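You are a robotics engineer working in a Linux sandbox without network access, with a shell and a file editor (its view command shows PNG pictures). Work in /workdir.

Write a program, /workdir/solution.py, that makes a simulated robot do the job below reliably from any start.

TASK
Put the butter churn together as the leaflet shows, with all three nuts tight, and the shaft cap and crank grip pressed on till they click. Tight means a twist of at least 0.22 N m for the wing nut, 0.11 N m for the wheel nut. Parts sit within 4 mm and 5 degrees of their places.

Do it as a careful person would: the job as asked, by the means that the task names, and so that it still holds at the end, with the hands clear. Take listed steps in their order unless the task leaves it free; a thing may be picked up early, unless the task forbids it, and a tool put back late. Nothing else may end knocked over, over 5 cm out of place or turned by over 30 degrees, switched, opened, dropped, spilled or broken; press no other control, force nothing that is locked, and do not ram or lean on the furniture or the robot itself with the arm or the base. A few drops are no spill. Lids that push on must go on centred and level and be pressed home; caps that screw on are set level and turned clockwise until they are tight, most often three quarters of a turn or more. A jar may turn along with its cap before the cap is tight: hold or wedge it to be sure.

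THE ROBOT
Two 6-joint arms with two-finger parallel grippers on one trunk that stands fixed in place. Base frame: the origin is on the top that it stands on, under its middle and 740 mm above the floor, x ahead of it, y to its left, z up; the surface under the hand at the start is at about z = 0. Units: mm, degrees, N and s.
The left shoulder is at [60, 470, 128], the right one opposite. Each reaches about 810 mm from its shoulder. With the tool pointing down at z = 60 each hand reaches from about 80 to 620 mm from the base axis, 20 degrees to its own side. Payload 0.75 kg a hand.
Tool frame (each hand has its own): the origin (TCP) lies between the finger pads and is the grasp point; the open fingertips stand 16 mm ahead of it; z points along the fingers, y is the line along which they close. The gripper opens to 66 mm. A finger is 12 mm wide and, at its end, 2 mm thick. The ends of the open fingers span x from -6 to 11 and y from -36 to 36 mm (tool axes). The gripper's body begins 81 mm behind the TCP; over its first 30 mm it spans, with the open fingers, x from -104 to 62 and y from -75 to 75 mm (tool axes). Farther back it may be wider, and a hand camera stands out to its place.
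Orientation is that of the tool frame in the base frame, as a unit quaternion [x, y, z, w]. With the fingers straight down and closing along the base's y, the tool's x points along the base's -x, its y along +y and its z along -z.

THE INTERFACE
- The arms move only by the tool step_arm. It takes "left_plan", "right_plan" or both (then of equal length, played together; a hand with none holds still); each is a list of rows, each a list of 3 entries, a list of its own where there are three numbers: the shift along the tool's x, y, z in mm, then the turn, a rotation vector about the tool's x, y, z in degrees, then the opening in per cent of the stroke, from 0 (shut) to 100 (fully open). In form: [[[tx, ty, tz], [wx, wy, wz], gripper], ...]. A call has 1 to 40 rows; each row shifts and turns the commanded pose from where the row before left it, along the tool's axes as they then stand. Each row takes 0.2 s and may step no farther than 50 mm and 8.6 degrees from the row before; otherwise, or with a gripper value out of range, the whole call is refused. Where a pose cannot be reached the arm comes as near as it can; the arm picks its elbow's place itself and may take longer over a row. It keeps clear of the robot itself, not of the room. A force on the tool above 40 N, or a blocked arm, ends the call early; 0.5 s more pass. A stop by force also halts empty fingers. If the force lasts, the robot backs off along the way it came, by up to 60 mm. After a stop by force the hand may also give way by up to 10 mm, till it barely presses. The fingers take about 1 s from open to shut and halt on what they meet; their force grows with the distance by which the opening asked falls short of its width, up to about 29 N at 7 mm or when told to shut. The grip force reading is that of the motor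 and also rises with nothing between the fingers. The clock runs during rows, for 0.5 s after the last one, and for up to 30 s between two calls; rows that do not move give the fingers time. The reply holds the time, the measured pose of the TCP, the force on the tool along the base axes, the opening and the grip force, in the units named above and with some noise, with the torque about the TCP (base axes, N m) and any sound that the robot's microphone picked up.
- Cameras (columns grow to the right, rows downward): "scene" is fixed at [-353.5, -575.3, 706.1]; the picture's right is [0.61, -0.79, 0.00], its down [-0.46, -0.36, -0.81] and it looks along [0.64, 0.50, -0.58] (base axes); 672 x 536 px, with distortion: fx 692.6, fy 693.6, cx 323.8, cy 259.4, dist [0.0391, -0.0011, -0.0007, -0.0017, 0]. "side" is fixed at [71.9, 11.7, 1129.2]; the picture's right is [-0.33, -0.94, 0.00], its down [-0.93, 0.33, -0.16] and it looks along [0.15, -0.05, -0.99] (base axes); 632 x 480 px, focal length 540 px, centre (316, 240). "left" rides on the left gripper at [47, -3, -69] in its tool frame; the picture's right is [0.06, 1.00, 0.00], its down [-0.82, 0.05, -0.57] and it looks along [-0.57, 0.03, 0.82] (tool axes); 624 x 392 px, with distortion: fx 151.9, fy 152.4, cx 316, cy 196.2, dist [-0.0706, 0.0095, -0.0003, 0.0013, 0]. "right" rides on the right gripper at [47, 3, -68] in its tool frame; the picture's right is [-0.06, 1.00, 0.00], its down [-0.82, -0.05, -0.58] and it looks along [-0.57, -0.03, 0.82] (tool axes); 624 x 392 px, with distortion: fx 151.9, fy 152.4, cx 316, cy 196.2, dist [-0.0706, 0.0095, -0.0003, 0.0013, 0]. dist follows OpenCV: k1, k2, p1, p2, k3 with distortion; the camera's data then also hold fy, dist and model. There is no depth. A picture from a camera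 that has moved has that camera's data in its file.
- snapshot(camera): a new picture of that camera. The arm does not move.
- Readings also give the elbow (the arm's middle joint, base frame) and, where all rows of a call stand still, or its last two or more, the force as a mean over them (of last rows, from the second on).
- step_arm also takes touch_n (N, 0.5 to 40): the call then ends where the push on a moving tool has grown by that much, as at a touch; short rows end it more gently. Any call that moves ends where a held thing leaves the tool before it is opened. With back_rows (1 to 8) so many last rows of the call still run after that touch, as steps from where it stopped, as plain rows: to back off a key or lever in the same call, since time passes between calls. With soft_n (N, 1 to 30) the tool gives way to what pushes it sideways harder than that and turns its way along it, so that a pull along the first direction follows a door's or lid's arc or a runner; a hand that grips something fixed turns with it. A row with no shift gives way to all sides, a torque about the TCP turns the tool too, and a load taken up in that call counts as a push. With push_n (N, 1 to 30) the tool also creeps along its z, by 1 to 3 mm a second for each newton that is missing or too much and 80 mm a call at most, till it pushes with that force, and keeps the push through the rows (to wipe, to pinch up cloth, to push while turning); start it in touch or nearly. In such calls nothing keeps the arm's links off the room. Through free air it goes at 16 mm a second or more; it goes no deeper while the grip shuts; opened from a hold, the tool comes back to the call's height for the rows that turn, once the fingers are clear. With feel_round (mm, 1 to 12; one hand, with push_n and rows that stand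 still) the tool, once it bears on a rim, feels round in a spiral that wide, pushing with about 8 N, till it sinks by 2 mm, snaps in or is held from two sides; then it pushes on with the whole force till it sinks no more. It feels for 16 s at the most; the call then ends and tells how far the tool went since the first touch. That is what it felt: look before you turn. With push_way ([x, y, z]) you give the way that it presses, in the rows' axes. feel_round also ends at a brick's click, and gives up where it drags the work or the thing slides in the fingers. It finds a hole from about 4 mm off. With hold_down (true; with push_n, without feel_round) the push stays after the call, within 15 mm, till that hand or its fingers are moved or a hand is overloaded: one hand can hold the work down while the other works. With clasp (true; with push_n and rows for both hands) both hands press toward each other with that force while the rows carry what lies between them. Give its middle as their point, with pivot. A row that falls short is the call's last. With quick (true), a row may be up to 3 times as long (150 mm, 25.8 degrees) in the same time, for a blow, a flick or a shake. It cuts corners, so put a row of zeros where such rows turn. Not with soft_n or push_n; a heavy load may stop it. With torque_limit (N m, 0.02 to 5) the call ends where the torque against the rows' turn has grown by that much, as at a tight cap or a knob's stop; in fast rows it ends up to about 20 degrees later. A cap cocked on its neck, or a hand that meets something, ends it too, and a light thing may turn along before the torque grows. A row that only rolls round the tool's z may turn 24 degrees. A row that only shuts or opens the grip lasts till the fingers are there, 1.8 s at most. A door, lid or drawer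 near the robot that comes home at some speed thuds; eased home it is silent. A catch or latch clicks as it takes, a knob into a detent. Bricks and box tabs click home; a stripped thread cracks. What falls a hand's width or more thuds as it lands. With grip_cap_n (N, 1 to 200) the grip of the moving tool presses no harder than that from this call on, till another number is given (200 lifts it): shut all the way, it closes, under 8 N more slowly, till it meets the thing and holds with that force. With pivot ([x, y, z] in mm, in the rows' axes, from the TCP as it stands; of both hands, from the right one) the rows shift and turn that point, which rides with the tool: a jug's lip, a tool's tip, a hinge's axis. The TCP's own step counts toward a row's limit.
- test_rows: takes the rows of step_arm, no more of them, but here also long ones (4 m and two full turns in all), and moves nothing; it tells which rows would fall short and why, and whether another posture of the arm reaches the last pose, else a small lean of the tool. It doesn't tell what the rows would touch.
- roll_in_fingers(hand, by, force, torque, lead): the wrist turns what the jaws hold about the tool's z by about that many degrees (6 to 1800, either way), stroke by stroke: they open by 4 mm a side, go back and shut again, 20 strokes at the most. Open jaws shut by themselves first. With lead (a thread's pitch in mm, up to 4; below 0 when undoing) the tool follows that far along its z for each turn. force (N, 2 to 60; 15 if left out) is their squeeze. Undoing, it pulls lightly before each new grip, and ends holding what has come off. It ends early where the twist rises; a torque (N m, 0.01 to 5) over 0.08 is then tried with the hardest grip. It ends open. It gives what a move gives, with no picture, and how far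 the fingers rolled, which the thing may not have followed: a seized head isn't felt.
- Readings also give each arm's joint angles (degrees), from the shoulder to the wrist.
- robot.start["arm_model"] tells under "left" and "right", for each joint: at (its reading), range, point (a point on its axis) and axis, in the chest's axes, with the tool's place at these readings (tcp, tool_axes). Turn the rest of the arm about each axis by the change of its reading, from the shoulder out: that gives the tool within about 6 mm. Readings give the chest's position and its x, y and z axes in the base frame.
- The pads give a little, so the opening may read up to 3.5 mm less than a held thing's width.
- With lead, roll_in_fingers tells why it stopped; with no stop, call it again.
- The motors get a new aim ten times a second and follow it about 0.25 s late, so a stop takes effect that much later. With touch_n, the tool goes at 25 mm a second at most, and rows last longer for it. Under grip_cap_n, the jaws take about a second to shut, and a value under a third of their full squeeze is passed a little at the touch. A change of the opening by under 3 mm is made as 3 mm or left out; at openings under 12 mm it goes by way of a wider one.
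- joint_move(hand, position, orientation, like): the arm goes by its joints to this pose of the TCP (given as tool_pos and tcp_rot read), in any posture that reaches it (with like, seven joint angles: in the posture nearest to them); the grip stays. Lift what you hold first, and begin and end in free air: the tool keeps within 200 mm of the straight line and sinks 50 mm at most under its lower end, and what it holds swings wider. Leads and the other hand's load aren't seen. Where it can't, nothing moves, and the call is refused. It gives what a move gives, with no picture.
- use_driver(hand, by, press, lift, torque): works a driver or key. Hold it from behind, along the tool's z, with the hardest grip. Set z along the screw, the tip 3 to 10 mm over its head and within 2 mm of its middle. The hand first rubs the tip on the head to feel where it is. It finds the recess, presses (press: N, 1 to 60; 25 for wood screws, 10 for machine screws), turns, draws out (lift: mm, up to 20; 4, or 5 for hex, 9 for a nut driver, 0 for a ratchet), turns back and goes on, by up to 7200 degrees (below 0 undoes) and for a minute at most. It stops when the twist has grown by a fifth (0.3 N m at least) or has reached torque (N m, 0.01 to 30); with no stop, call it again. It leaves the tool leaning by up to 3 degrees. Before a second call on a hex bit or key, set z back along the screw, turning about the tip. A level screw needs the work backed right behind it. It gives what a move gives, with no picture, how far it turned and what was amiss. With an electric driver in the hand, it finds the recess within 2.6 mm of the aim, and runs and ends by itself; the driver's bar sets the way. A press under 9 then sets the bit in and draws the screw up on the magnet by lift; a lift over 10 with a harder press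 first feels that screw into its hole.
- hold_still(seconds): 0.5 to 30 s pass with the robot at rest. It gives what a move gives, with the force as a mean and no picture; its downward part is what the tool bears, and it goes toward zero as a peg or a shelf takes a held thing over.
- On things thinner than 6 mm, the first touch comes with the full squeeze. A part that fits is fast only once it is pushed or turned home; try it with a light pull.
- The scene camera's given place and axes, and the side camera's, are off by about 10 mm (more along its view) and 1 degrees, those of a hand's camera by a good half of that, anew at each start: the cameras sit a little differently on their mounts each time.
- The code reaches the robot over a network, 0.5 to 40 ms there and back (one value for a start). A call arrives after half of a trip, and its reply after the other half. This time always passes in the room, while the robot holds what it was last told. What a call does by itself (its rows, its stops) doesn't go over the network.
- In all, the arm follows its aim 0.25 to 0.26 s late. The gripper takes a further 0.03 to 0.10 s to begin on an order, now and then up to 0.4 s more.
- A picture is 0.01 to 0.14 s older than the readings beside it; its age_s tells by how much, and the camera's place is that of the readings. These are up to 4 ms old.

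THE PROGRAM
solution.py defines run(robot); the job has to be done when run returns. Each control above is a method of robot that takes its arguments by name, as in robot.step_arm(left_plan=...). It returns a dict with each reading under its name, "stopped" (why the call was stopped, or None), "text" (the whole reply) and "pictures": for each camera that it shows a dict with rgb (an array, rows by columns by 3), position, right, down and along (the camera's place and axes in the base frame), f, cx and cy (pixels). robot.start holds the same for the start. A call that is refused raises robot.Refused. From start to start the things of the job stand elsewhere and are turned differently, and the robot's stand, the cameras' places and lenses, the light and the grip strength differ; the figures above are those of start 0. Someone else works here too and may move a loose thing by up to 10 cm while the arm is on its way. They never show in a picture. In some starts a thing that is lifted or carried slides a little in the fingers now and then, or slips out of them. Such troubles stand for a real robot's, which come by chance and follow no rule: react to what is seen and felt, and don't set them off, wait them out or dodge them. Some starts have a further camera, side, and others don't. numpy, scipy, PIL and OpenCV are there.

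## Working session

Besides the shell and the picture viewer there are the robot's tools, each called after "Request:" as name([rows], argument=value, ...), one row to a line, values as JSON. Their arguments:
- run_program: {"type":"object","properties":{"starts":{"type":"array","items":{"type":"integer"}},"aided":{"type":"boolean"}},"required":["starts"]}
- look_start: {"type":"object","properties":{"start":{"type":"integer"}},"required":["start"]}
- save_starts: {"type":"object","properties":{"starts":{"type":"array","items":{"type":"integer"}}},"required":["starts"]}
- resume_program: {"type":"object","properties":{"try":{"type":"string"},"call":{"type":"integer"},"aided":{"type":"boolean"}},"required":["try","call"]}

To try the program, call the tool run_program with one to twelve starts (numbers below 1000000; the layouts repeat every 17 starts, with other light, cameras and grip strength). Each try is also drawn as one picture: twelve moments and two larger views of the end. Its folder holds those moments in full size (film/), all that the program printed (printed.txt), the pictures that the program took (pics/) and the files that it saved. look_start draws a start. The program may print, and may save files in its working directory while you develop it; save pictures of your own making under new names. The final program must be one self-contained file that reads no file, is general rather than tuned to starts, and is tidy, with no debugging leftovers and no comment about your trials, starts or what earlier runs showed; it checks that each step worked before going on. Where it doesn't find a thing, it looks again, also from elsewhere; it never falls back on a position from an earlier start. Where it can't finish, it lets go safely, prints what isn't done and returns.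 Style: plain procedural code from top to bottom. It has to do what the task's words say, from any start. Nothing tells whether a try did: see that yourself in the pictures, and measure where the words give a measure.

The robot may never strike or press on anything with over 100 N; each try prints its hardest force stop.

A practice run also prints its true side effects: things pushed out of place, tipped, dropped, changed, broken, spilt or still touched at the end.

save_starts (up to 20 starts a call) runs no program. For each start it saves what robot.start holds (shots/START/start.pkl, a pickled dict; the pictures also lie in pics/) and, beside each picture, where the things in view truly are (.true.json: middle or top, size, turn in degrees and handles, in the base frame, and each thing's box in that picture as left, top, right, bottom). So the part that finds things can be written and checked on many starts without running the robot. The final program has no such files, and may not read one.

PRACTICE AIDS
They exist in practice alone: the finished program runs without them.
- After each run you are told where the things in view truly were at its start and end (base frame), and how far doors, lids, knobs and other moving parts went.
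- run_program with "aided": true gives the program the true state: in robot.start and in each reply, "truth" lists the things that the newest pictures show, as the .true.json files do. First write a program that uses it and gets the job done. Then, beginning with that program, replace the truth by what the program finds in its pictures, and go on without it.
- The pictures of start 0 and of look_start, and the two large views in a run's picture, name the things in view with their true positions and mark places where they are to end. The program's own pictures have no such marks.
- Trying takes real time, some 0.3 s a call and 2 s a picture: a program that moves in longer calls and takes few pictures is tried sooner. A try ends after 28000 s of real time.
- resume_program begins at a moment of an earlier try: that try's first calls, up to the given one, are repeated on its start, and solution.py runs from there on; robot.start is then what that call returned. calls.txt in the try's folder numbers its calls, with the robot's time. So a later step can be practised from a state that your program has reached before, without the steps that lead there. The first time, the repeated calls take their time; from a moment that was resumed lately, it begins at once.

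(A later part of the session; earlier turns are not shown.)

```bash
cd /workdir; cat src/g_handle.py src/j_survey.py
```

```text
# ---------------------------------------------------------------- taking parts and setting them down

# How each upright part is taken: radius and height of the point between the pads, the lowest level for the
# fingertips, the width there, and the bearings of the closing line.
ALL_ROUND = range(0, 180, 15)
GRIPS = {
    "jar": (50.5, 97, 82, 3, range(0, 360, 15)),
    "shaft": (0, 113, 100, 7, ALL_ROUND),
    "paddle": (0, 23, 15, 30.5, (45, 135)),
    "seal": (49.2, 12, 3, 11.6, range(0, 360, 15)),
    "lid": (0, 21, 16, 24, ALL_ROUND),
    "wing nut": (0, 9, 5, 15.6, [90]),
    "cork": (0, 19, 13, 26, ALL_ROUND),
    "pinion": (0, 6, 2.5, 26.5, range(18, 180, 36)),
    "cap": (0, 8, 3, 16, ALL_ROUND),
    "spacer": (0, 7, 2.5, 19, ALL_ROUND),
    "wheel": (0, 15, 11.5, 22, ALL_ROUND),
    "wheel nut": (0, 16, 9, 22.6, np.arange(22.5, 180, 45)),
    "grip": (0, 39, 28, 20.6, ALL_ROUND),
}
# For a part on its side or on its head: the height along its axis at which it is taken, and the width there.
LYING_GRIPS = {"wing nut": (15.5, 36), "grip": (38, 20.6), "cork": (17, 25.8), "cap": (8.5, 16), "spacer": (8, 18.8),
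               "pinion": (7.5, 26.5), "wheel nut": (15, 23)}
GRIP_NECK = 14, 15
# How a part lies on its side: its axes and the height of its origin.
LYING = {"wing nut": (rot_x(90), 7.8), "grip": (rot_y(86), 7.5), "cork": (rot_y(90), 12.9), "cap": (rot_y(90), 8),
         "spacer": (rot_y(90), 9.4), "pinion": (rot_y(90), 12.8), "wheel nut": (rot_y(90), 11.5)}
# How far the hand can lean over when it stands a part up, and from what tilt the part then rights itself.
LEANS = {"wing nut": (46, 25), "grip": (58, 3)}
PITCHES, LYING_PITCHES, ROLLS = (0, 15, -15, 30, -30), (0, 20, -20, 30, -30, 39, -39), (0, 7, -7)
SNUG_PITCHES = LYING_PITCHES + (50, -50)
# The parts of the churn on whose level tops a dropped part may come to rest, and the heights of these.
LEDGES = {"base": 10, "lid": 139}


# The least support by which a part counts as seen; glass, teeth and thin steel show their edges less clearly.
FAINT = {"jar": 0.18, "shaft": 0.2, "wheel": 0.18, "pinion": 0.24, "wing nut": 0.28, "wheel nut": 0.28, "grip": 0.4}


def is_seen(part, support):
    return support > FAINT.get(part.name, 0.3)


def named(name, slot=0):
    return [part for part in world.parts if part.name == name][slot]


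def upright(part):
    return part.axes[2, 2] > 0.9


def on_head(axes):
    return axes[2, 2] < -0.9


def overturned(axes):
    """Whether a part is on its head or, as a wing nut can be, propped on its wings."""
    return axes[2, 2] < -0.3


def middle(part):
    return part.p + part.axes[:, 2] * (part.shape.height - 10) / 2


def ground(p):
    """The height of what a loose thing at this place rests on: the lid, the base's plate or the table."""
    base = named("base")
    if p[2] > LEDGES["lid"] and named("lid").fitted:
        return LEDGES["lid"]
    return LEDGES["base"] * (base.fitted and (abs((p - base.p) @ base.axes)[:2] < (95, 65)).all())


def spots_of_lying(part, snug):
    """Where a part on its side or head can be pinched: the point, the closing line's bearing, the width, and the risk."""
    height, width = GRIP_NECK if snug and part.name == "grip" else LYING_GRIPS[part.name]
    point, across = part.p + height * part.axes[:, 2], bearing(part.axes[:, 2]) + 90
    if on_head(part.axes):
        return [(point, closing, width, 0) for closing in range(0, 180, 20)]
    spots, round_middle = [(point, across, width, 0)], moved(part.shape.balls, part.p - middle(part), part.axes)
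    for turn in range(30, 180, 30) if snug else ():
        width = 2 * (abs(round_middle[:, :3] @ polar(1, across + turn)) + round_middle[:, 3]).max()
        spots.append((middle(part), across + turn, min(width, 56), 25 if turn == 90 else 50))
    return spots


def grasps(part, pitches, rolls, snug):
    """The ways to take a part: pose of the tool, the point between the pads and the part's width there.

    Snug ones need less room, and only serve to move a part as it lies."""
    if upright(part):
        radius, height, floor, width, bearings = GRIPS[part.name]
        own = bearing(part.axes[:, 0])
        spots, floor = [(part.p + part.axes @ polar(radius, b, height), own + b, width, 0) for b in bearings], floor + part.p[2]
    else:
        spots, floor = spots_of_lying(part, snug), ground(middle(part))
    top = part.p[2] + (part.shape.balls @ np.r_[part.axes[2], 1]).max()
    wings = part.axes[:, 0] * (part.name == "wing nut")
    pad = 1.0 if part.name == "wheel nut" and upright(part) else PAD  # it is turned about the wrist's own axis
    for spot, closing, width, risk in spots:
        opening = width + (9 if width > 31 or snug else 16)
        for yaw in (closing + 90, closing - 90):
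            slope = np.clip(0.6 * np.arcsin(wings[2]) / DEG, -20, 20) * np.cos((bearing(wings) - yaw - 90) * DEG)
            for pitch in pitches:
                point = spot + polar(19 * abs(wings[2]) * np.tan(pitch * DEG), yaw)  # over the lower wing's tip
                for roll in rolls if abs(wings[2]) < 0.15 else (0,):
                    axes = rot_z(yaw) @ rot_x(slope + roll) @ facing(0, pitch)
                    tip = floor + 5 * abs(axes[2, 0]) + (opening / 2 + 2) * abs(axes[2, 1])
                    beyond = max((point[2] - tip) / -axes[2, 2], -3 if wings.any() else 2.5)
                    beyond = beyond if upright(part) or snug else min(beyond, 1.4 * norm(spot - part.p) - 7)
                    p = point + axes @ [-pad, 0, beyond - 16]
                    yield Record(p=p, axes=axes, point=point, width=width, opening=opening, pitch=pitch, roll=roll, snug=snug,
                                 rise=max(top - tip, 0) + 16, in_hand=(part.p - p) @ axes, in_hand_axes=axes.T @ part.axes,
                                 cost=risk + 0.6 * abs(pitch) + 2 * abs(roll), ground=ground(middle(part)))


def strain_of_pose(arm, p, axes, rise, opening, balls, margin):
    """How awkward it is to come down to a pose from above; None if it cannot be done."""
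    if not (within_reach(arm, p, axes, 598) and within_reach(arm, p + rise * UP, axes, 598)):
        return None
    q = joints_for(arm, p, axes)
    gap = clearance(arm, q, balls, opening)
    if gap > margin:
        gap = min(gap, clearance(arm, joints_for(arm, p + rise * UP, axes), balls, opening))
    if gap < margin:
        return None
    stretch = norm(p - WRIST * axes[:, 2] - arm.shoulder)
    return 0.05 * abs(q[5]) + 0.1 * abs(q[3]) + 0.5 * max(stretch - 575, 0) + 1.5 * max(14 - gap, 0)


def pegs(part):
    """The balls of a part's axle or pin, which the hand must keep off."""
    balls = part.shape.balls
    return balls[(part.name in ("lid", "wheel")) & (balls[:, 2] > 15) & (norm(balls[:, :2]) > 20)]


def ranked_grasps(arm, part, pitches, rolls=(0,), snug=False):
    balls, ranked = np.vstack([things(but=part), moved(pegs(part), part.p, part.axes)]), []
    margin = 3 if part.p[2] < 9 and not snug else 0
    for grasp in grasps(part, pitches, rolls, snug):
        cost = strain_of_pose(arm, grasp.p, grasp.axes, grasp.rise + 10, grasp.opening, balls, margin)
        if cost is not None:
            grasp.cost += cost + world.dice.uniform(0, 4 * world.setbacks)
            ranked.append(grasp)
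    return sorted(ranked, key=lambda grasp: grasp.cost)


def holding_pose(hold, p, axes):
    """The tool's pose that puts a held part at this pose."""
    tool = axes @ hold.in_hand_axes.T
    return p - tool @ hold.in_hand, tool


def neighbours(part, within=130):
    return [other for other in world.parts if other is not getattr(part, "stands_for", part) and other.found
            and norm((other.p - part.p)[:2]) < within]


def refit(part, views, spread=3.0):
    """Fits a resting part to some views; gives the support. A lying wing nut may have rolled onto a wing."""
    yaw = 2 * spread if part.shape.period or not upright(part) else 0
    roll = 8 * (part.name == "wing nut" and not upright(part))
    part.p, part.axes, support = fit(views, part.shape, part.p, part.axes, [spread, spread, 0, roll, 0, yaw], neighbours(part),
                                     middle(part), rot_z(bearing(part.axes[:, 2])))
    return support


def carry_along(arm):
    """Updates the held part's pose from the tool's."""
    part = arm.held
    part.p, part.axes = arm.p + arm.axes @ part.in_hand, arm.axes @ part.in_hand_axes


def come_down_on(arm, part, grasp):
    """Brings the open fingers round a part, by sight."""
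    p, axes = holding_pose(grasp, part.p, part.axes)
    travel(arm, p + (grasp.rise + 10) * UP, axes)
    views = [look(arm)]
    support = refit(part, views)
    note('hover', part.name, arm.name, grasp.pitch, '%.2f' % support)
    if not is_seen(part, support):
        raise Trouble("the %s is not where it was" % part.name)
    p, axes = holding_pose(grasp, part.p, part.axes)
    settle(arm, p + grasp.rise * UP, axes, 0.9, back=10, tries=3)
    depth = p[2] - 0.8 * (not upright(part))
    if not sink(arm, depth, 10) and arm.force[2] < 4.5:  # it is only the joints' friction that holds the hand up
        arm.level = arm.p[2]
        sink(arm, depth)
    ease_off(arm, 2)
    support = refit(part, views + [look(arm)], 1.5)
    p, axes = holding_pose(grasp, part.p, part.axes)
    note('at grasp', (arm.p - p) @ axes, '%.2f' % support)
    if not is_seen(part, support) or arm.p[2] > p[2] + 4:
        relax(arm)
        move_to(arm, arm.p + (grasp.rise + 10) * UP)
        raise Trouble("the fingers do not get round the %s" % part.name)
    if abs((p - arm.p) @ axes[:, 0]) > 2:
        edge_up(arm, at_height(p, arm.p[2]), axes)


def take(arm, part, grasp):
    """Takes a part with the grasp, as it lies now, and lifts it a little."""
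    make_way(arm)
    set_fingers(arm, grasp.opening)
    come_down_on(arm, part, grasp)
    set_fingers(arm, 0)
    note('shut', arm.opening, grasp.width)
    least = 6 if grasp.snug and not upright(part) else max(grasp.width - 4.5, 1.2)  # it may turn in a snug grasp
    if not least < arm.opening < grasp.width + 4:
        set_fingers(arm, grasp.opening)
        move_to(arm, arm.p + (grasp.rise + 10) * UP)
        part.dropped = True
        raise Trouble("the fingers have not got hold of the %s" % part.name)
    arm.held, part.grasp, part.width, part.in_holder, part.sounded = part, grasp, min(grasp.width, arm.opening + 2), False, 0
    part.in_hand, part.in_hand_axes = (part.p - arm.p) @ arm.axes, arm.axes.T @ part.axes
    part.in_hand[1], part.pinch = grasp.in_hand[1], (grasp.point - grasp.p) @ grasp.axes
    view = look(arm)
    fitted = fit_in_hand(view, part, [0.7, 1, 0.3, 0.7, 0.3, 3])
    part.support = fitted[2]
    keep_hold(arm, view, fitted)
    move_to(arm, arm.p + 30 * UP, step=8)
    measure_hold(arm, look(arm))


def fit_in_hand(view, part, spread, slid=0):
    """Fits a held part to a view, with the spread given along the axes of the tool less its pitch; the part may have slid."""
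    turns = part.shape.period > 0 or part.name in ("jar", "seal") or not upright(part)
    axes = view.axes @ part.in_hand_axes
    return fit([view], part.shape, view.p + view.axes @ part.in_hand - slid * axes[:, 2], axes,
               np.r_[spread[:5], spread[5] * turns], (), view.p + view.axes @ part.pinch, view.axes @ rot_y(part.grasp.pitch))


def keep_hold(arm, view, fitted):
    """Takes a fit as the way the held part sits in the fingers, and remembers where the view shows its edges."""
    part = arm.held
    note('hold', part.name, (fitted[0] - view.p) @ view.axes - part.in_hand, rot_vector(view.axes.T @ fitted[1] @ part.in_hand_axes.T), fitted[2])
    part.p, part.axes, _ = fitted
    part.in_hand, part.in_hand_axes = (part.p - view.p) @ view.axes, view.axes.T @ part.axes
    part.edges = clear_edges(view, part)
    carry_along(arm)


def measure_hold(arm, view):
    """Finds anew how the held part sits in the fingers if its edges have moved in the picture.

    The worse it fits compared with when it was taken, the wider it is looked for."""
    part = arm.held
    carry_along(arm)
    share = share_in_place(view, *part.edges)
    note('in place', part.name, '%.2f' % share, len(part.edges[0]), seen(part.name))
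    if share > 0.5:
        if part.name == "lid":  # most of its edges stay in place when it turns
            keep_hold(arm, view, fit_in_hand(view, part, [0.8, 0.2, 0.1, 0.1, 0.1, 12]))
        return
    best = fit_in_hand(view, part, [1.5, 1.5, 1, 1, 1 if part.name == "shaft" else 2, 12 if part.name == "lid" else 3])
    slide = 2 + 0.05 * part.shape.height
    searches = [(below, (3, 1.5, slide, *tilts, 6), 0) for below, *tilts in ((0.85, 3, 22), (0.65, 15, 10), (0.5, 3, 100))]
    if part.name == "shaft":
        searches = [(0.85 + slid / 200, (2, 1, 5, 1.5, 15, 15), slid) for slid in (0, 12, 24, 36)]
    near = best
    for below, spread, slid in searches:
        if (near if slid else best)[2] < below * part.support:
            wide = fit_in_hand(view, part, spread, slid)
            note('  near, far', evidence(view, part.shape, *best), evidence(view, part.shape, *wide), best[2], wide[2], part.support)
            gain = 1.4 if norm(wide[0] - best[0]) < 3.5 and wide[1][:, 2] @ best[1][:, 2] > np.cos(6 * DEG) else 1.15
            if wide[2] > gain * best[2] and evidence(view, part.shape, *wide) > gain * evidence(view, part.shape, *best) + 10:
                best = wide
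    keep_hold(arm, view, best)


def has_slid(part):
    """Tells whether a held part has tilted in the fingers; its grasp is then taken to be as it is now."""
    slid = part.in_hand_axes[:, 2] @ part.grasp.in_hand_axes[:, 2] < np.cos(5 * DEG)
    if slid:
        part.grasp = Record(**{**vars(part.grasp), "in_hand": part.in_hand, "in_hand_axes": part.in_hand_axes})
    return slid


def relax(arm):
    """Takes the strain out of the arm where it stands."""
    drive(arm, [arm.q - sag(arm.q)], 4)


def let_go(arm):
    part = arm.held
    carry_along(arm)
    relax(arm)
    set_fingers(arm, part.grasp.opening)
    arm.held = None
    move_to(arm, arm.p + (part.grasp.rise + 10) * UP, step=10)


def footprint(part):
    return moved(part.shape.balls, part.p, part.axes) * [1, 1, 0, 1]


def free_spots(part, keep_off):
    """Spots of the table with room for a part, the roomy and near ones first."""
    spots = MAP[::8, ::8].reshape(-1, 3).astype(float)
    reach = np.min([norm((spots - arm.shoulder)[:, :2]) for arm in world.arms], 0)
    spots = spots[(reach > 240) & (reach < 545)]
    spots = spots[[cv2.pointPolygonTest(world.table, spot[:2], False) > 0 for spot in spots]]
    balls = np.vstack([footprint(other) for other in world.parts if other.found and other is not part] + list(keep_off)
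                      + [TRUNK[TRUNK[:, 2] < 120] + [0, 0, 0, 25], world.leaflet_balls + [0, 0, 0, 25]])
    spare = np.array([(norm(balls[:, :2] - spot[:2]) - balls[:, 3]).min() for spot in spots])
    spare -= part.shape.radius if upright(part) else part.shape.height - 10
    order = np.argsort(0.15 * norm(spots - part.p) - np.minimum(spare, 55))
    return spots[order][spare[order] > 14]


def tilt_left(part, grasp):
    """How far from upright a part still is when the hand leans over as far as it can; 90 if it would not stand then.

    For an overturned part: how far from lying on its side."""
    most, steady = LEANS.get(part.name, (46, 15))
    most -= 7 * (grasp.in_hand_axes[0, 2] > 0.3)  # the hand's long side is then the low one
    tilt = np.arccos(np.clip(-grasp.in_hand_axes[2, 2], -1, 1)) / DEG - 90 * overturned(grasp.axes @ grasp.in_hand_axes)
    return max(tilt - most, 0) if tilt - most < steady and not grasp.snug else 90


def set_down_poses(part, grasp, spot):
    """Poses of a held part on the table at a spot: upright or on its side if it can be, or else as it lay."""
    tilt, way, axes = tilt_left(part, grasp), np.cross(UP, grasp.in_hand_axes[2]), grasp.axes @ grasp.in_hand_axes
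    way, z = way / max(norm(way), 1e-9), (grasp.p + grasp.axes @ grasp.in_hand)[2] - grasp.ground
    if tilt < 90 and overturned(axes):
        z, axes = LYING[part.name][1] + 20 * np.sin(tilt * DEG), rot(way * (90 + tilt))
    elif tilt < 90:
        z, axes = 7.6 * np.sin(tilt * DEG), rot(way * tilt)
    return [(spot + z * UP, rot_z(yaw) @ axes) for yaw in range(0, 360, 20)]


def handy_poses(arm, part, grasp, spot, balls):
    """The four handiest poses in which an arm can set a part down at a spot."""
    poses = [(strain_of_pose(arm, *holding_pose(grasp, p, axes), grasp.rise + 14, grasp.opening, balls, 4), n, p, axes)
             for n, (p, axes) in enumerate(set_down_poses(part, grasp, spot))]
    return [pose[2:] for pose in sorted(pose for pose in poses if pose[0] is not None)[:4]]


def at_rest(part, p, axes):
    """The part as it will rest once it is let go at this pose."""
    if axes[2, 2] > 0.9:
        p, axes = at_height(p, 0), rot_z(bearing(axes[:, 0]))
    elif not on_head(axes) and part.name != "wing nut":
        lying, z = LYING[part.name]
        p, axes = at_height(p, z), rot_z(bearing(axes[:, 2]) - bearing(lying[:, 2])) @ lying
    return Record(**{**vars(part), "p": p, "axes": axes, "stands_for": part})


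def plan_shifting(part, spots, suits=lambda rest: True, snug=False):
    """An arm and a grasp with which a part can be brought to one of the spots so that it suits there, and its pose."""
    pitches = SNUG_PITCHES if snug else PITCHES if upright(part) else LYING_PITCHES
    choices = [(tilt_left(part, grasp) // 8, grasp.cost, arm.name, n, arm, grasp) for arm in world.arms
               for n, grasp in enumerate(ranked_grasps(arm, part, pitches, ROLLS, snug))]
    balls, tried = things(but=part), {}
    for *_, arm, grasp in sorted(choices):
        kind = arm.name, grasp.pitch, grasp.roll, round(grasp.in_hand_axes[0, 2])
        tried[kind] = tried.get(kind, 0) + 1
        if tried[kind] > 2:
            continue
        for spot in [spot for spot in spots if norm((spot - arm.shoulder)[:2]) < 585 + 3 * abs(grasp.pitch)][:25]:
            for p, axes in handy_poses(arm, part, grasp, spot, balls):
                if suits(at_rest(part, p, axes)):
                    return arm, grasp, p, axes
    return None


def set_down(arm, p, axes):
    """Sets the held part down on the table at a pose, and looks where it has come to rest."""
    part = arm.held
    tool = holding_pose(part.grasp, p, axes)[1]
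    travel(arm, p - tool @ part.in_hand + 30 * UP, tool)
    measure_hold(arm, look(arm))
    if has_slid(part):
        raise Trouble("the %s has slid in the fingers" % part.name)
    tool_p = p - tool @ part.in_hand
    settle(arm, tool_p + 14 * UP, tool, 2, back=10, tries=1)
    sink(arm, tool_p[2] - 1.5, 8)
    note('set down', arm.p - tool_p, arm.force)
    let_go(arm)
    rest = at_rest(part, p, axes)
    part.p, part.axes = at_height(part.p, rest.p[2]), rest.axes
    support = refit(part, [look(arm)], 4)
    part.dropped |= not (is_seen(part, support) and upright(part))
    note('rests', part.p, '%.2f' % support, seen(part.name))


def shift_part(part, arm, grasp, p, axes):
    """Takes a part and sets it down elsewhere on the table."""
    note('shift', part.name, arm.name, grasp.pitch, grasp.roll, part.p, '->', p, axes[:, 2])
    take(arm, part, grasp)
    set_down(arm, p, axes)


def put_back(arm):
    """Sets the held part down on a free spot near by."""
    part, base = arm.held, named("base")
    carry_along(arm)
    if norm((part.p - base.p)[:2]) < 90:
        follow(arm, raised(arm, arm.q, arm.p[2] + max(190 - part.p[2], 15)) or [arm.q], 8)
    measure_hold(arm, look(arm))
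    has_slid(part)
    balls = things()
    for spot in free_spots(part, [np.array([np.r_[base.p, 110]])]):
        for p, axes in handy_poses(arm, part, part.grasp, spot, balls):
            if route(arm, arm.q, joints_for(arm, *holding_pose(part.grasp, p + 30 * UP, axes)), 7):
                note('put back', part.name, p)
                return set_down(arm, p, axes)
    raise Trouble("there is no room to set the %s down" % part.name)


def clear_away(part, keep_off):
    """Sets a part down out of the way, within the working arm's reach if it can be."""
    examine(part)
    spots = free_spots(part, keep_off)
    plan = (plan_shifting(part, [spot for spot in spots if norm((spot - world.worker.shoulder)[:2]) < 550], stands_or_can)
            or plan_shifting(part, spots, stands_or_can) or plan_shifting(part, spots) or plan_shifting(part, spots, snug=True))
    if plan:
        shift_part(part, *plan)
    return bool(plan)


def can_be_taken(part):
    """Whether a hand can take a part so that it can then stand upright."""
    pitches = (0, 15, -15) if upright(part) else LYING_PITCHES
    return any(tilt_left(part, grasp) < 90 for arm in world.arms for grasp in ranked_grasps(arm, part, pitches, ROLLS))


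def stands_or_can(part):
    return upright(part) or can_be_taken(part)


def make_room(part):
    """Clears away a loose part that keeps the hands from this one; tells whether there was one."""
    loose = sorted((other for other in neighbours(part) if other.name in GRIPS and not other.fitted and not other.in_holder),
                   key=lambda other: norm(other.p - part.p))
    for group in [[other] for other in loose] + [loose]:
        everything, world.parts = world.parts, [other for other in world.parts if not any(other is one for one in group)]
        freed = can_be_taken(part)
        world.parts = everything
        if freed and any(clear_away(other, [np.array([np.r_[part.p, 90], np.r_[named("base").p, 140]])]) for other in group):
            return True
    return False



# ---------------------------------------------------------------- the first look round

HIGH = 350
# Poses of the hand: bearing and distance from the shoulder, height, yaw, pitch and roll.
MAIN_POSES = ((0, 280, 230, 60, 0, 0), (0, 480, 230, 0, 20, 0), (-15, 400, 260, -90, 0, 15),
              (-20, 520, 225, 40, 25, 0), (-30, 300, 225, -40, -12, 0), (-40, 450, 240, 90, 0, -15),
              (-45, 540, 225, -20, 15, 10), (-55, 330, 260, 20, 10, 18), (-62, 500, 225, -80, 5, 0),
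              (-70, 540, 230, 60, 12, -12), (-80, 380, 225, 110, 0, 0), (-90, 280, 240, -30, 15, -15))
BACK_POSES = ((-105, 360, 230, 20, 15, 0), (-120, 420, 230, -40, 20, 0), (-130, 300, 240, 30, 10, 0),
              (-150, 300, 230, 70, 15, 0))
LEAFLET_POSES = ((-62, 400, HIGH, 50, 10), (-33, 390, HIGH, -3, 32))
LEAFLET_LEAN, LEAFLET_WIDTH, LEAFLET_HEIGHT = 0.5, 430, 280


def survey_pose(arm, out, radius, z, yaw=0, pitch=0, roll=0):
    """A pose given for the left arm, by its bearing and distance from the shoulder; mirrored for the right one."""
    side = np.sign(arm.shoulder[1])
    axes = rot_z(side * out) @ rot_y(-pitch) @ rot_x(side * roll) @ facing(side * yaw)
    return at_height(arm.shoulder + polar(radius, side * out), z), axes


def rise(arm):
    """Lifts the hand straight up over everything, leaning it outward where the reach ends."""
    path, out = [], bearing(arm.p - arm.shoulder)
    for z in np.linspace(arm.p[2], max(HIGH, arm.p[2]), 8)[1:]:
        for pitch in range(0, 60, 2):
            axes = rot_z(out) @ rot_y(-pitch) @ rot_z(-out) @ arm.axes
            if within_reach(arm, at_height(arm.p, z), axes, 590):
                path.append(joints_for(arm, at_height(arm.p, z), axes))
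                break
    follow(arm, path)


def go_high(arm, p, axes):
    goal = joints_for(arm, p, axes)
    path = np.linspace(arm.q, goal, int(abs(goal - arm.q).max() / 10) + 2)[1:]
    if follow(arm, [(raised(arm, q, HIGH) or [q])[-1] for q in path], 45):
        raise Trouble(world.reply["stopped"])


def track_corners(first, second):
    """Rays to the corners that two pictures from nearly the same place share."""
    one, two = (cv2.cvtColor(view.rgb, cv2.COLOR_RGB2GRAY) for view in (first, second))
    corners = cv2.goodFeaturesToTrack(one, 900, 0.01, 4)
    there, found, _ = cv2.calcOpticalFlowPyrLK(one, two, corners, None, winSize=(13, 13), maxLevel=3)
    back = cv2.calcOpticalFlowPyrLK(two, one, there, None, winSize=(13, 13), maxLevel=3)[0]
    good = (found[:, 0] > 0) & (norm(back - corners)[:, 0] < 0.7)
    return (first, camera_rays(first, corners[good])), (second, camera_rays(second, there[good]))


def leaflet_tracks(arm):
    """Corners seen in pairs of pictures from high up."""
    tracks = []
    for out, *rest in LEAFLET_POSES:
        pair = []
        for step in (0, 4.5):
            go_high(arm, *survey_pose(arm, out + step, *rest))
            pair.append(look(arm))
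        tracks.append(track_corners(*pair))
    go_high(arm, *survey_pose(arm, 0, 250, HIGH))
    return tracks


def triangulate(one, two):
    (first, a), (second, b) = one, two
    a, b = a @ first.frame.T, b @ second.frame.T
    across = np.cross(a, b)
    size = np.maximum(norm(across), 1e-6)
    depth = (np.cross(second.eye - first.eye, b) * across).sum(1) / size ** 2
    good = (depth > 60) & (abs(across @ (second.eye - first.eye)) / size < 0.01 * depth)
    return (first.eye + a * depth[:, None])[good]


def find_leaflet(tracks, slack):
    """Finds the leaning sheet among the corners that stand above the table, and marks it and its stand as obstacles."""
    points = np.vstack([triangulate(*track) for track in tracks])
    points = points[(points[:, 2] > 40) & (points[:, 2] < LEAFLET_HEIGHT + slack) & (norm(points[:, :2] - [300, 0]) < 600)]
    best = np.zeros(0, int), 0, 0
    for yaw in range(-100, 101):
        offsets = points @ polar(1, yaw, -LEAFLET_LEAN)
        counts = (abs(offsets - offsets[:, None]) < slack).sum(1)
        if len(points) and counts.max() > len(best[0]):
            near = np.flatnonzero(abs(offsets - offsets[counts.argmax()]) < slack)
            best = near, yaw, np.median(offsets[near])
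    near, yaw, offset = best
    if len(near) < 40:
        raise Trouble("the leaflet's stand is not found")
    along = points[near] @ polar(1, yaw + 90)
    middle = np.percentile(along[abs(along - np.median(along)) < LEAFLET_WIDTH * 0.8], [1.5, 98.5]).mean()
    side = LEAFLET_WIDTH / 2 - 10
    balls = [rod((22 + LEAFLET_LEAN * z, -side, z), (22 + LEAFLET_LEAN * z, side, z), 20, 28)
             for z in range(0, LEAFLET_HEIGHT, 25)]
    balls += [rod((150, y, 0), (150, y, 250), 20, 40) for y in (-150, 150)]
    balls += [rod((x, -side, -10), (x, side, -10), 20, 50) for x in (70, 120, 170)]
    world.leaflet_balls = moved(np.vstack(balls), rot_z(yaw) @ [offset, middle, 0], rot_z(yaw)) + [0, 0, 0, 2 * slack - 12]
    note('leaflet', len(points), len(near), yaw, offset, middle)


def survey_views(arm, poses, margin):
    """Pictures from these poses, or from as much above them as the obstacles ask for."""
    views = []
    for pose in poses:
        low = joints_for(arm, *survey_pose(arm, *pose))
        for q in [low] + raised(arm, low, HIGH):
            path = (within_reach(arm, *true_pose(arm, q), 599) and clearance(arm, q, obstacles(arm)) > margin
                    and route(arm, arm.q, q, margin))
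            if path:
                go(arm, path)
                views.append(look(arm))
                find_table(views[-1])
                break
    return views
```

```bash
cd /workdir; cat src/k_find.py src/l_base.py
```

```text
# ---------------------------------------------------------------- finding the parts

# The range of each part's colour against the table's, in logarithms: lightness, red over green, green over blue.
BRASS = (-1.5, 0.1), (0.1, 0.38), (0.4, 1.5)
COLOURS = {
    "base": ((-0.5, -0.1), (-0.26, -0.13), (0.03, 0.14)),
    "lid": ((-0.35, 0.2), (0.1, 0.25), (0.19, 0.38)),
    "seal": ((-0.6, -0.1), (0.4, 0.9), (0.22, 0.55)),
    "wheel": ((-0.8, -0.1), (0.55, 1.4), (-0.05, 0.16)),
    "jar": ((-0.2, 0.0), (-0.12, -0.04), (-0.01, 0.03)),
    "paddle": ((-1.1, 0.1), (0.1, 0.27), (0.2, 0.45)),
    "cork": ((-0.5, 0.15), (0.14, 0.3), (0.24, 0.44)),
    "holder": ((-0.5, 0.2), (0.1, 0.25), (0.19, 0.38)),
    "grip": ((-1.3, -0.4), (0.12, 0.4), (0.02, 0.18)),
    "pinion": BRASS,
    "wing nut": BRASS,
    "spacer": ((-1.5, -0.4), (-0.05, 0.04), (-0.06, 0.04)),
    "cap": ((0.14, 0.7), (-0.04, 0.04), (-0.04, 0.04)),
    "wheel nut": ((-0.7, 0.5), (-0.04, 0.04), (-0.05, 0.04)),
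}
LOOKALIKES = ("spacer", "cap", "wheel nut"), ("pinion", "wing nut"), ("paddle", "cork")
# How some parts may come to rest aslant: their axes and the height of their origin.
PROPPED = {"wing nut": (rot_x(124), 12.7), "wheel nut": (rot_y(71.5), 7.4), "pinion": (rot_y(135), 16.9)}
BARE_TABLE = (-0.06, 0.06), (-0.02, 0.02), (-0.02, 0.02)
SHADED_TABLE = (-0.3, 0.12), (-0.03, 0.03), (-0.03, 0.03)


def kinds_like(part):
    return next((kinds for kinds in LOOKALIKES if part.name in kinds), ())


def rests(part):
    """The ways in which a part may rest: its axes and the height of its origin."""
    ways = [(np.eye(3), 0)]
    if part.name in ("wing nut", "grip") or part.dropped and part.name in LYING:
        ways.append(LYING[part.name])
    if part.dropped and part.name in PROPPED:
        ways.append(PROPPED[part.name])
    if part.dropped and part.name in ("cork", "pinion", "cap", "wheel nut"):
        ways.append((rot_x(180), part.shape.height - 10))
    return ways


def ledges(part):
    """The names of the churn's parts on which this one may have come to rest."""
    return [name for name in LEDGES if part.dropped and part.name in LYING and named(name).fitted]


def open_pixels(view, level):
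    """The pixels of a view in which neither the hand nor the jar hides what lies at a level."""
    mask, jar = np.zeros(view.rgb.shape[:2], np.uint8), named("jar")
    mask[2:175, 2:-2] = 1
    if jar.found and level < LEDGES["lid"]:
        rims = project(view, moved(jar.shape.balls, jar.p, jar.axes)[:, :3])
        cv2.fillPoly(mask, [cv2.convexHull(rims.astype(np.int32))], 0)
    return mask


def top_view(views, level):
    """A level as seen from above, in colours against the table's own: the median of the five best views of each cell."""
    grid = MAP + np.float32([0, 0, level + 7])
    layers, weights = np.full((5,) + MAP.shape, np.inf, np.float32), np.zeros((5,) + MAP.shape[:2], np.float32)
    for view in views:
        pixels, distance = project(view, grid), norm(grid - view.eye)
        shown = sample(open_pixels(view, level), pixels) * (distance < 1.9 * view.eye[2])
        tones = np.log(view.rgb.astype(np.float32) + 6) - np.float32(view.table_light + view.table_hue)
        tones = np.where(view.rgb > 244, tones.max(2, keepdims=True), tones)  # a colour that is blown out may be brighter still
        weight = shown * view.eye[2] ** 2 / distance ** 4
        better = weight > weights.min(0)
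        cells = (weights.argmin(0)[better], *np.nonzero(better))
        layers[cells], weights[cells] = sample(tones, pixels)[better], weight[better]
    count = (weights > 0).sum(0)
    tones = np.take_along_axis(np.sort(layers, 0), ((count - 1).clip(0) // 2)[None, ..., None], 0)[0]
    tones[count == 0] = -3
    light = tones.mean(2)
    grey = np.float32((abs(tones - light[..., None]).max(2) < 0.04) & (abs(light) < 0.6))
    around = masked_blur(light, grey, 10)
    around = masked_blur(light, grey * (abs(light - around) < 0.1), 16 if level else 8)
    return np.dstack([light - around, tones[..., 0] - tones[..., 1], tones[..., 1] - tones[..., 2]])


def likeness(top, colour, leeway=1):
    """How well each cell of the top view agrees with a range of colours, from 0 to 1."""
    low, high = np.float32(colour).T
    slack = leeway * (np.float32([0.03, 0.006, 0.006]) + 0.12 * np.minimum(abs(low), abs(high)))
    return np.exp(-0.5 * ((np.maximum(np.maximum(low - top, top - high), 0) / slack) ** 2).sum(2))


def silhouette(shape, p, axes, half):
    """The cells round the origin that a part covers."""
    marks = np.arange(-3 * half - 1, 3 * half + 2) * CELL / 3
    points = np.stack(np.meshgrid(marks, marks, [2.0, 7.0, 12.0], indexing="ij"), -1)
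    covered = inside(shape, (points.reshape(-1, 3) - p) @ axes).reshape(points.shape[:3]).any(2)
    return cv2.resize(np.float32(covered), (2 * half + 1,) * 2, interpolation=cv2.INTER_AREA)


def free_cells(but):
    """The cells of the table that no other known thing covers. A dropped part may have pushed a small one aside."""
    free = np.ones(MAP.shape[:2], np.float32)
    feet = [hoop(105, 0, 8, arm.shoulder[:2]) for arm in world.arms] + [hoop(60, 0, 8, (-10, 0))]
    stand = (world.leaflet_balls[:, None, :2] + circle(23)[::8]).reshape(-1, 2)
    known = [part for part in world.parts if part.found and part is not but and not (part.fitted and part.name != "base")
             and not (but.dropped and part.name in LYING and part.name not in kinds_like(but))]
    for balls in feet + [stand] + [footprint(part) for part in known]:
        outline = cv2.convexHull(np.round(map_pixels(balls)).astype(np.int32))
        cv2.fillPoly(free, [outline], 0)
        cv2.polylines(free, [outline], True, 0, 2 if but.dropped else 5)
    return free


def ledge_cells(level):
    """The cells of a level top of the churn on which nothing stands."""
    solid = [np.any([inside(part.shape, (MAP.reshape(-1, 3) + z * UP - part.p) @ part.axes)
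                     for part in world.parts if part.fitted], 0).reshape(MAP.shape[:2]) for z in (level - 2, level + 3)]
    return np.float32(ndimage.binary_dilation(solid[0], iterations=2) & ~ndimage.binary_dilation(solid[1]))


def lies_free(part):
    level = ground(middle(part))
    return sample(ledge_cells(level) if level else free_cells(getattr(part, "stands_for", part)), map_pixels(middle(part))) > 0.5


def failures(part):
    """How often a part has been looked for in vain, up to four times: each time, more things are taken into account."""
    return min(len(part.looked_at) + part.missed, 4)


def candidates(part, axes, z, ledge, top, count):
    """The likeliest poses in the top view of a part that rests in this way on a ledge or the table, each with its score."""
    shape = world.shapes.get(part.name + " from afar", part.shape)
    p = at_height(-axes[:, 2] * (shape.height - 10) / 2, z)
    half = int(max(shape.radius, 25) / CELL) + 12
    body = silhouette(shape, p, axes, half)
    away = ndimage.distance_transform_edt(body < 0.3) * CELL - {"jar": 14, "paddle": 7}.get(part.name, 0)
    rim = np.float32((away > 3) & (away < 11))
    like = likeness(top, COLOURS[part.name], 1 + failures(part) / 2) * (1 - likeness(top, COLOURS.get(ledge, BARE_TABLE)))
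    like *= ledge_cells(LEDGES[ledge]) if ledge else free_cells(part)
    unlike = like if ledge else np.maximum(like, 0.6 * (1 - likeness(top, SHADED_TABLE)))
    period = 360 if abs(axes[2, 2]) < 0.9 else shape.period * (shape.radius > 44 or part.name == "wing nut")
    yaws, scores = np.arange(0, max(period, 1), 6 if shape.radius > 60 else 15), []
    for yaw in yaws:
        turn = cv2.getRotationMatrix2D((half, half), float(yaw), 1)
        within, around = (cv2.warpAffine(k, turn, k.shape) / k.sum() for k in (body, rim))
        scores.append(cv2.filter2D(like, -1, within) - cv2.filter2D(unlike, -1, around))
    score, found = np.max(scores, 0), []
    for spot in part.looked_at:
        score[norm(MAP - at_height(spot, 0)) < 25] *= 0.75
    while len(found) < count and score.max() > 0.05:
        cell = np.unravel_index(score.argmax(), score.shape)
        turn = rot_z(yaws[np.argmax([s[cell] for s in scores])])
        found.append(Record(name=part.name, shape=shape, p=MAP[cell] + turn @ p + LEDGES.get(ledge, 0) * UP, axes=turn @ axes,
                            score=score[cell] - 0.15 * bool(ledge), stands_for=part))
        score[norm(MAP - MAP[cell]) < max(1.2 * shape.radius, 22)] = -1
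    return found


def nearest_views(views, p, count):
    """The views that show a point of the table best."""
    shown = [view for view in views for u, v in [project(view, p)] if 20 < u < view.rgb.shape[1] - 20 and 15 < v < 170]
    return sorted(shown, key=lambda view: norm(view.eye - p))[:count]


def refit_either_way(part, views, spread):
    """Fits a part as it is taken to lie and, where that may be mistaken, also turned about."""
    two_ways = part.name == "lid" or abs(part.axes[2, 2]) < 0.9
    turns = range(0, 360, 30 if part.name == "wheel" else 180 if two_ways else 360)
    guesses = [Record(**{**vars(part), "p": middle(part) + rot_z(turn) @ (part.p - middle(part)),
                         "axes": rot_z(turn) @ part.axes, "stands_for": part}) for turn in turns]
    supports = [refit(guess, views, spread) for guess in guesses]
    best = int(np.argmax([support * crispness(views, guess) ** 0.5 for guess, support in zip(guesses, supports)]))
    part.p, part.axes = guesses[best].p, guesses[best].axes
    return supports[best]


def find_parts(views, wanted):
    """Finds parts by their colour and outline from above, and proves each by its edges in the views."""
    for part in wanted:
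        part.found = False
    if named("shaft").in_holder:
        named("shaft").found = named("holder").found
    top = cache(lambda ledge: top_view(views, LEDGES.get(ledge, 0)))
    for part in wanted:
        count = (3 if part.shape.radius > 50 else 14 if part.name == "wheel nut" else 8) + 2 * failures(part)
        spread = {"jar": 8, "paddle": 9, "holder": 14, "wheel nut": 14}.get(part.name, 4)
        guesses, proven = [guess for ledge in [None] + ledges(part) for rest in rests(part)
                           for guess in candidates(part, *rest, ledge, top(ledge), 3 if ledge else count)], []
        for guess in sorted(guesses, key=lambda guess: -guess.score)[:count * (1 + part.dropped + bool(ledges(part)))]:
            near = nearest_views(views, middle(guess), 6)
            guess.support = refit_either_way(guess, near, spread)
            merit = (guess.score + (2.5 if len(near) > 1 else 1.7) * guess.support
                     - 0.4 * sum(norm(guess.p - p) < 25 for p in part.looked_at)
                     - part.p.any() * np.clip(norm((guess.p - part.p)[:2]) / 250 - 0.4, 0, 0.8))
            note('guess', part.name, guess.p, '%.2f %.2f' % (guess.score, guess.support), len(near))
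            if guess.support > (0.36 if part.name in ("holder", "cork") or ground(middle(guess)) else 0.2) and lies_free(guess):
                proven.append((merit, len(proven), guess))
                if merit > (1.8 if part.shape.radius > 20 else 2.3):
                    break
        part.missed += not proven
        if proven:
            guess = max(proven)[2]
            part.p, part.axes, part.support, part.found = guess.p, guess.axes, guess.support, True
        if proven and part.name == "jar":
            top.cache_clear()
        if proven and part.name == "holder" and named("shaft").in_holder:
            named("shaft").p, named("shaft").found = part.p + 4 * UP, True


def search(wanted):
    """Looks for parts again: first round the place where they were, then all over the table from new places."""
    for turn, count in ((0, 6), (5, 32), (-5, 32))[len(wanted) > 1:]:
        poses = [(arm, (out + turn, radius, z, yaw + 5 * turn, pitch, roll))
                 for arm in world.arms for out, radius, z, yaw, pitch, roll in MAIN_POSES + BACK_POSES]
        nearness = [min(norm((survey_pose(arm, *pose)[0] - part.p)[:2]) for part in wanted) for arm, pose in poses]
        poses = [poses[n] for n in sorted(np.argsort(nearness)[:count])]
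        views = []
        for arm in world.arms:
            if any(owner is arm for owner, _ in poses):
                make_way(arm)
                views += survey_views(arm, [pose for owner, pose in poses if owner is arm], 20)
            if arm is world.worker and any(map(ledges, wanted)):
                make_way(arm)
                for view in look_round(arm, named("base").p + 80 * UP, 210, (58, 72), (-100, -35, 35, 100)):
                    find_table(view)
                    views.append(view)
        find_parts(views, wanted)
        wanted = [part for part in wanted if not part.found]
        if not wanted:
            return
    raise Missing("the %s is not to be found" % wanted[0].name)


def survey():
    """Finds the leaflet's stand, calibrates both arms and finds all parts."""
    for arm in world.arms:
        arm.errors = np.zeros(17)
        reset_aim(arm)
        rise(arm)
    for arm in world.arms:
        go_high(arm, *survey_pose(arm, 0, 250, HIGH))
    tracks = [track for arm in world.arms for track in leaflet_tracks(arm)]
    find_leaflet(tracks, 25)
    views = []
    for arm in world.arms:
        views += survey_views(arm, MAIN_POSES, 20) + survey_views(arm, BACK_POSES, 30)
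        park(arm)
    gap = calibrate(views, ((16, 1), (10, 2), (4, 4)))
    note('calibrated', len(views), gap)
    if gap > 3:
        raise Trouble("the arms cannot be calibrated")
    for track in tracks:
        for view, _ in track:
            place_camera(view)
    find_leaflet(tracks, 7)
    wanted = [part for part in world.parts if part.name in COLOURS]
    find_parts(views, wanted)
    if not all(part.found for part in wanted):
        search([part for part in wanted if not part.found])
    for part in wanted:
        if not is_seen(part, part.support - 0.05):
            examine(part)
    corners = [part.p for part in world.parts] + [arm.shoulder for arm in world.arms]
    world.table = cv2.convexHull(np.float32(corners)[:, :2].copy())


def stands_in_holder(shaft):
    """Fits the holder to pictures from close by, and the shaft in it; tells whether the shaft is there."""
    holder = named("holder")
    for _ in range(3):
        shaft.p, shaft.axes, shaft.found, shaft.in_holder = holder.p + 4 * UP, rot_z(bearing(shaft.axes[:, 0])), True, True
        arm = nearest_arm(holder.p)
        make_way(arm)
        views = look_round(arm, holder.p + 100 * UP, 145, (30, 45), (-40, 40))
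        if is_seen(holder, refit(holder, views, 3)):
            shaft.p, shaft.axes, support = fit(views, shaft.shape, holder.p + 4 * UP, shaft.axes, [1, 1, 0, 1, 1, 30])
            note('examine shaft', len(views), shaft.p, '%.2f' % support, seen('shaft'))
            shaft.found = shaft.in_holder = is_seen(shaft, support)
            return shaft.found
        holder.looked_at.append(holder.p)
        search([holder])
    raise Trouble("the shaft's holder cannot be made out")


def lookalikes(part):
    """The loose parts that may have been mistaken for this one."""
    return [other for other in world.parts
            if other.name in kinds_like(part) and other is not part and not other.fitted and other.p[2] < 15]


def open_sides(arm, part):
    """The sides from which to look at a loose part: the arm's own, or the one away from the churn if it lies by its foot."""
    out = middle(part) - named("base").p
    if named("jar").fitted and norm(out[:2]) < 130 and out[2] < 60:
        return wrap(bearing(out) - bearing(arm.shoulder - part.p) + np.array([-80, -30, 30, 80]))
    return -35, 35


def examine(part):
    """Fits a loose part to pictures from close by; searches for it where it is gone."""
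    where = part.p
    if part.name == "shaft" and (part.in_holder or not part.found):
        if stands_in_holder(part):
            return
        part.p, part.dropped = where, True
        raise Missing("the shaft is not in its holder")
    for _ in range(3):
        searched = not part.found
        if searched:
            search([part] + (lookalikes(part) if len(part.looked_at) + world.setbacks > 1 and part.looked_at else []))
        arm = nearest_arm(part.p)
        make_way(arm)
        views = look_round(arm, middle(part), 92 + 0.8 * part.shape.radius + 0.6 * part.shape.height, (55, 68, 42),
                           open_sides(arm, part))
        support = fit_closely(part, views)
        if not (is_seen(part, support - 0.1) or part.dropped):
            part.dropped = True
            support = fit_closely(part, views)
        note('examine', part.name, len(views), part.p, part.axes[:, 2], bearing(part.axes[:, 0]), '%.2f' % support, seen(part.name))
        if is_seen(part, support) and (lies_free(part) or not searched):
            if part.name == "pinion" and upright(part):
                find_square(part, views + look_round(arm, part.p + 16 * UP, 78, (70, 60), (-45, 45)))
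            for other in neighbours(part, 50) if searched and part.dropped else ():
                if other.name in LYING and not other.fitted:
                    other.dropped = True
                    other.found = is_seen(other, fit_closely(other, views) - 0.1)
            return
        part.found = False
        part.looked_at.append(part.p)
    raise Trouble("the %s cannot be made out" % part.name)


def fit_closely(part, views):
    """Fits a resting part by its plain shape, in each way that it may have come to rest, then by its teeth if it has any."""
    plain = world.shapes.get(part.name + " from afar", world.shapes[part.name])
    guesses = [Record(**{**vars(part), "shape": plain, "stands_for": part})]
    for axes, z in rests(part) if part.dropped else ():
        for yaw in (0, 45, 90, 135) if abs(axes[2, 2]) < 0.9 else (bearing(part.axes[:, 0]),):
            p = at_height(middle(part) - rot_z(yaw) @ axes[:, 2] * (plain.height - 10) / 2, z + ground(middle(part)))
            guesses.append(Record(**{**vars(guesses[0]), "p": p, "axes": rot_z(yaw) @ axes}))
    supports = [refit_either_way(guess, views, 6 if part.dropped else 3.5) for guess in guesses]
    best, support = guesses[int(np.argmax(supports + 0.03 * np.array([upright(guess) for guess in guesses])))], max(supports)
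    part.p, part.axes, part.shape = best.p, best.axes, world.shapes[part.name] if upright(best) else plain
    if part.shape is not plain:
        spread = [2.5, 2.5, 0, 0, 0, 4] if part.name == "wheel" else [1, 1, 0, 0, 0, 15]
        part.p, part.axes, fine = fit(views, part.shape, part.p, part.axes, spread, neighbours(part))
        support = max(support, fine)
    if part.name == "wheel":
        find_pin(part, views)
    note('closely', np.array(supports), support)
    return support


def find_pin(wheel, views):
    """Turns the wheel's model on by whole teeth till its crank pin agrees with the views; tells whether the pin is seen."""
    pin, turns = world.shapes["crank pin"], [rot_z(11.25 * k) @ wheel.axes for k in range(-16, 16)]
    supports = [fit(views, pin, wheel.p, axes, [0.6, 0.6, 0, 0, 0, 0.7], neighbours(wheel), search=False)[2] for axes in turns]
    second, best = np.sort(supports)[-2:]
    note('pin', np.argmax(supports) - 16, np.sort(supports)[-3:])
    if best < max(0.12, 1.3 * second):
        return False
    wheel.axes = turns[int(np.argmax(supports))]
    return True


def follow_wheel(views):
    """Brings the turn of the wheel on its axle up to date; tells whether its crank pin is seen."""
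    wheel = named("wheel")
    p, axes, _ = fit(views, wheel.shape, wheel.p, wheel.axes, [1, 1, 0, 0, 0, 5], neighbours(wheel))
    shown = Record(p=p, axes=axes, stands_for=wheel)
    pin_seen, wheel.axes = find_pin(shown, views), shown.axes
    note('wheel', bearing(wheel.axes[:, 0]), seen('wheel'))
    return pin_seen


def find_square(pinion, views):
    """Turns the pinion's model on by whole teeth till its square hole agrees with the views."""
    pinion.p, pinion.axes, _ = fit(views, pinion.shape, pinion.p, pinion.axes, [0.7, 0.7, 0.5, 0, 0, 4], neighbours(pinion))
    hole, turns = world.shapes["pinion's hole"], [rot_z(36 * k) @ pinion.axes for k in range(5)]
    supports = [fit(views, hole, pinion.p, axes, [0.2, 0.2, 0.2, 0, 0, 0.3], search=False)[2] for axes in turns]
    pinion.axes = turns[int(np.argmax(supports))]
    note('square', len(views), np.array(supports), bearing(pinion.axes[:, 0]), seen('pinion'))


# ---------------------------------------------------------------- making room, and drawing the base within reach

WORK_REACH = 465, 500, 515  # how far from a shoulder the hand can stand upright over the shaft, the axle and a stud
TRAIL = 110  # the base swings in behind the stud that it is drawn by, like a trailer of this length


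def overreach(p, axes, arm):
    """By how much a base with this pose stands too far from an arm."""
    axle = p + AXLE * np.sign(axes[0, 1]) * axes[:, 1]
    stud = p + STUD * np.sign(axes[:, 0] @ (p - arm.shoulder)) * axes[:, 0]
    return (norm((np.array([p, axle, stud]) - arm.shoulder)[:, :2]) - WORK_REACH).max()


def drawn(p, axes, arm, length):
    """The poses (place, axes, stud) through which the base goes while its nearer stud is drawn toward a shoulder."""
    side = np.sign(axes[:, 0] @ (arm.shoulder - p))
    stud, poses = p + side * STUD * axes[:, 0], []
    way = polar(1, bearing(arm.shoulder - stud))
    for _ in range(int(length / 10)):
        axes = rot_z(10 / TRAIL * np.cross(side * axes[:, 0], way)[2] / DEG) @ axes
        stud = stud + 10 * way
        poses.append((stud - side * STUD * axes[:, 0], axes, stud))
    return poses


def in_the_way(base, poses):
    """The things that the base, or the hand on its stud, would come too near on this way, and by how much."""
    others = [(part, footprint(part)) for part in world.parts if part.found and part is not base and part.name != "shaft"]
    fixed = np.vstack([TRUNK[TRUNK[:, 2] < 150], world.leaflet_balls[world.leaflet_balls[:, 2] < 60]])
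    others.append((None, fixed * [1, 1, 0, 1]))
    near = []
    for part, balls in others:
        gaps = np.array([(box_gap((balls[:, :3] - p) @ axes, (-95, -65, -99), (95, 65, 99)) - balls[:, 3]).min()
                         for p, axes, _ in [(base.p, base.axes, None)] + poses])
        lack = (np.minimum(gaps[0] - 1, 10 + 0.5 * np.arange(len(gaps))) - gaps).max()
        if part and part.name == "holder":
            lack = max([lack] + [60 - norm(stud - part.p) for _, _, stud in poses])
        if lack > 0:
            near.append((part, lack))
    return near


def shaft_pitch(p):
    """How far the hand that takes the shaft must lean to bring it over this place."""
    arm = nearest_arm(named("shaft").p)
    out = bearing(p - arm.shoulder)
    return next((pitch for pitch in range(0, 45, 5) if within_reach(arm, at_height(p, 280), facing(out, pitch), 594)), 200)


def plan_drawing(base):
    """The arm that is to work on the churn, the next pull (arm, length), the base's way, and the parts in that way."""
    plans = []
    for worker, helper in (world.arms, world.arms[::-1]):
        for first in (0, 30, 60, 90, 120):
            poses = drawn(base.p, base.axes, helper, first)
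            p, axes = poses[-1][:2] if poses else (base.p, base.axes)
            if first or overreach(p, axes, worker) > 10:
                onward = drawn(p, axes, worker, 400)
                poses += onward[:1 + sum(overreach(*pose[:2], worker) > 0 for pose in onward)]
            near = in_the_way(base, poses)
            cost = sum(1 + 0.5 * lack if part is None or part.name == "holder" else 1 + 0.5 * (part.name == "jar")
                       for part, lack in near)
            cost += len(poses) / 15 + 0.7 * (first > 0) + shaft_pitch(poses[-1][0] if poses else p) / 14
            cost -= 0.5 * (worker is world.worker)
            plans.append((cost, len(plans), worker, (helper, first) if first else (worker, 10 * len(poses)), poses,
                          [part for part, _ in near if part and part.name != "holder"]))
    note('plans', [(plan[2].name, round(plan[0], 1), plan[3][1], len(plan[4]), [part.name for part in plan[5]]) for plan in sorted(plans)[:4]])
    return min(plans)[2:]


def pull_base(arm, base, length):
    """Draws the base toward the arm's shoulder by its nearer stud."""
    stud = min((base.p + base.axes @ [side * STUD, 0, 85] for side in (1, -1)), key=lambda p: norm(p - arm.shoulder))
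    out, balls = bearing(stud - arm.shoulder), things(but=base)
    poses = [(strain_of_pose(arm, stud - PAD * axes[:, 0], axes, 100, 30, balls, 5), pitch, turn, axes)
             for pitch in range(0, 45, 10) for turn in range(-90, 91, 30) for axes in [facing(out + turn, pitch)]]
    poses = [(cost + 0.5 * pitch + 0.1 * abs(turn), turn, pitch, axes) for cost, pitch, turn, axes in poses if cost is not None]
    if not poses:
        raise Trouble("the base cannot be taken hold of")
    axes = min(poses)[3]
    grip = stud - PAD * axes[:, 0]
    make_way(arm)
    set_fingers(arm, 30)
    travel(arm, grip + 100 * UP, axes)
    if refit(base, [look(arm)], 2) < 0.25:
        raise Trouble("the base is not where it was")
    settle(arm, grip + 90 * UP, axes, 1.5, tries=2)
    move_to(arm, grip)
    set_fingers(arm, 0)
    start, poses = arm.p, drawn(base.p, base.axes, arm, length + 40)
    for _ in range(length // 15 + 4 if arm.opening > 2 else 0):
        left = length - norm((arm.p - start)[:2])
        if left < 5 or shift(arm, polar(-min(left, 25), out) + (start[2] - arm.p[2]) * UP, step=5):
            break
        note('pull', arm.p - start, arm.force)
    relax(arm)
    set_fingers(arm, 30)
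    base.p, base.axes, _ = poses[np.clip(int(norm((arm.p - start)[:2]) / 10 - 0.5), 0, len(poses) - 1)]
    move_to(arm, arm.p + 95 * UP)
    views = look_round(arm, base.p + 30 * UP, 260, (60, 72), (0,))
    base.found = refit(base, views, 9) > 0.3
    note('pulled', base.found, base.p, seen('base'))


def place_base():
    """Draws the base to where one arm can work on it from above, clearing its way first."""
    base = named("base")
    for _ in range(16):
        examine(base)
        world.worker, (arm, length), poses, blocking = plan_drawing(base)
        if not poses:
            return
        way = [np.r_[p + axes @ [x, 0, 0], 85] for p, axes, _ in poses for x in (-45, 45)]
        way = [np.array(way + [np.r_[poses[-1][0], 135]])]
        while blocking:
            cleared = next((part for part in blocking if clear_away(part, way)), None)
            if cleared is None:
                break
            blocking = [part for part in blocking if part is not cleared]
        pull_base(arm, base, length if length < 110 else 80)
    raise Trouble("the base cannot be brought within reach")


def clear_round_churn():
    """Moves away the parts that no hand could get at once the churn stands."""
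    base = named("base")
    stand_ins = [Record(**{**vars(named(name)), "p": base.p + z * UP, "axes": rot_z(lid_yaw()), "found": True})
                 for name, z in (("jar", 10), ("lid", 125))]
    stand_ins.append(Record(**{**vars(named("wheel")), "p": stand_ins[1].p + stand_ins[1].axes @ [0, AXLE, 26]}))
    for part in sorted(world.parts, key=lambda part: -norm(part.p - base.p)):
        if part.name in GRIPS and part.name not in ("jar", "shaft") and norm(part.p - base.p) < 220:
            others = [other for other in world.parts if other.name in ("base", "holder") or other is part]
            everything, world.parts = world.parts, others + stand_ins
            cramped = not can_be_taken(part)
            world.parts = everything
            if cramped:
                note('cramped', part.name)
                clear_away(part, [np.array([np.r_[base.p, 140]])])
```

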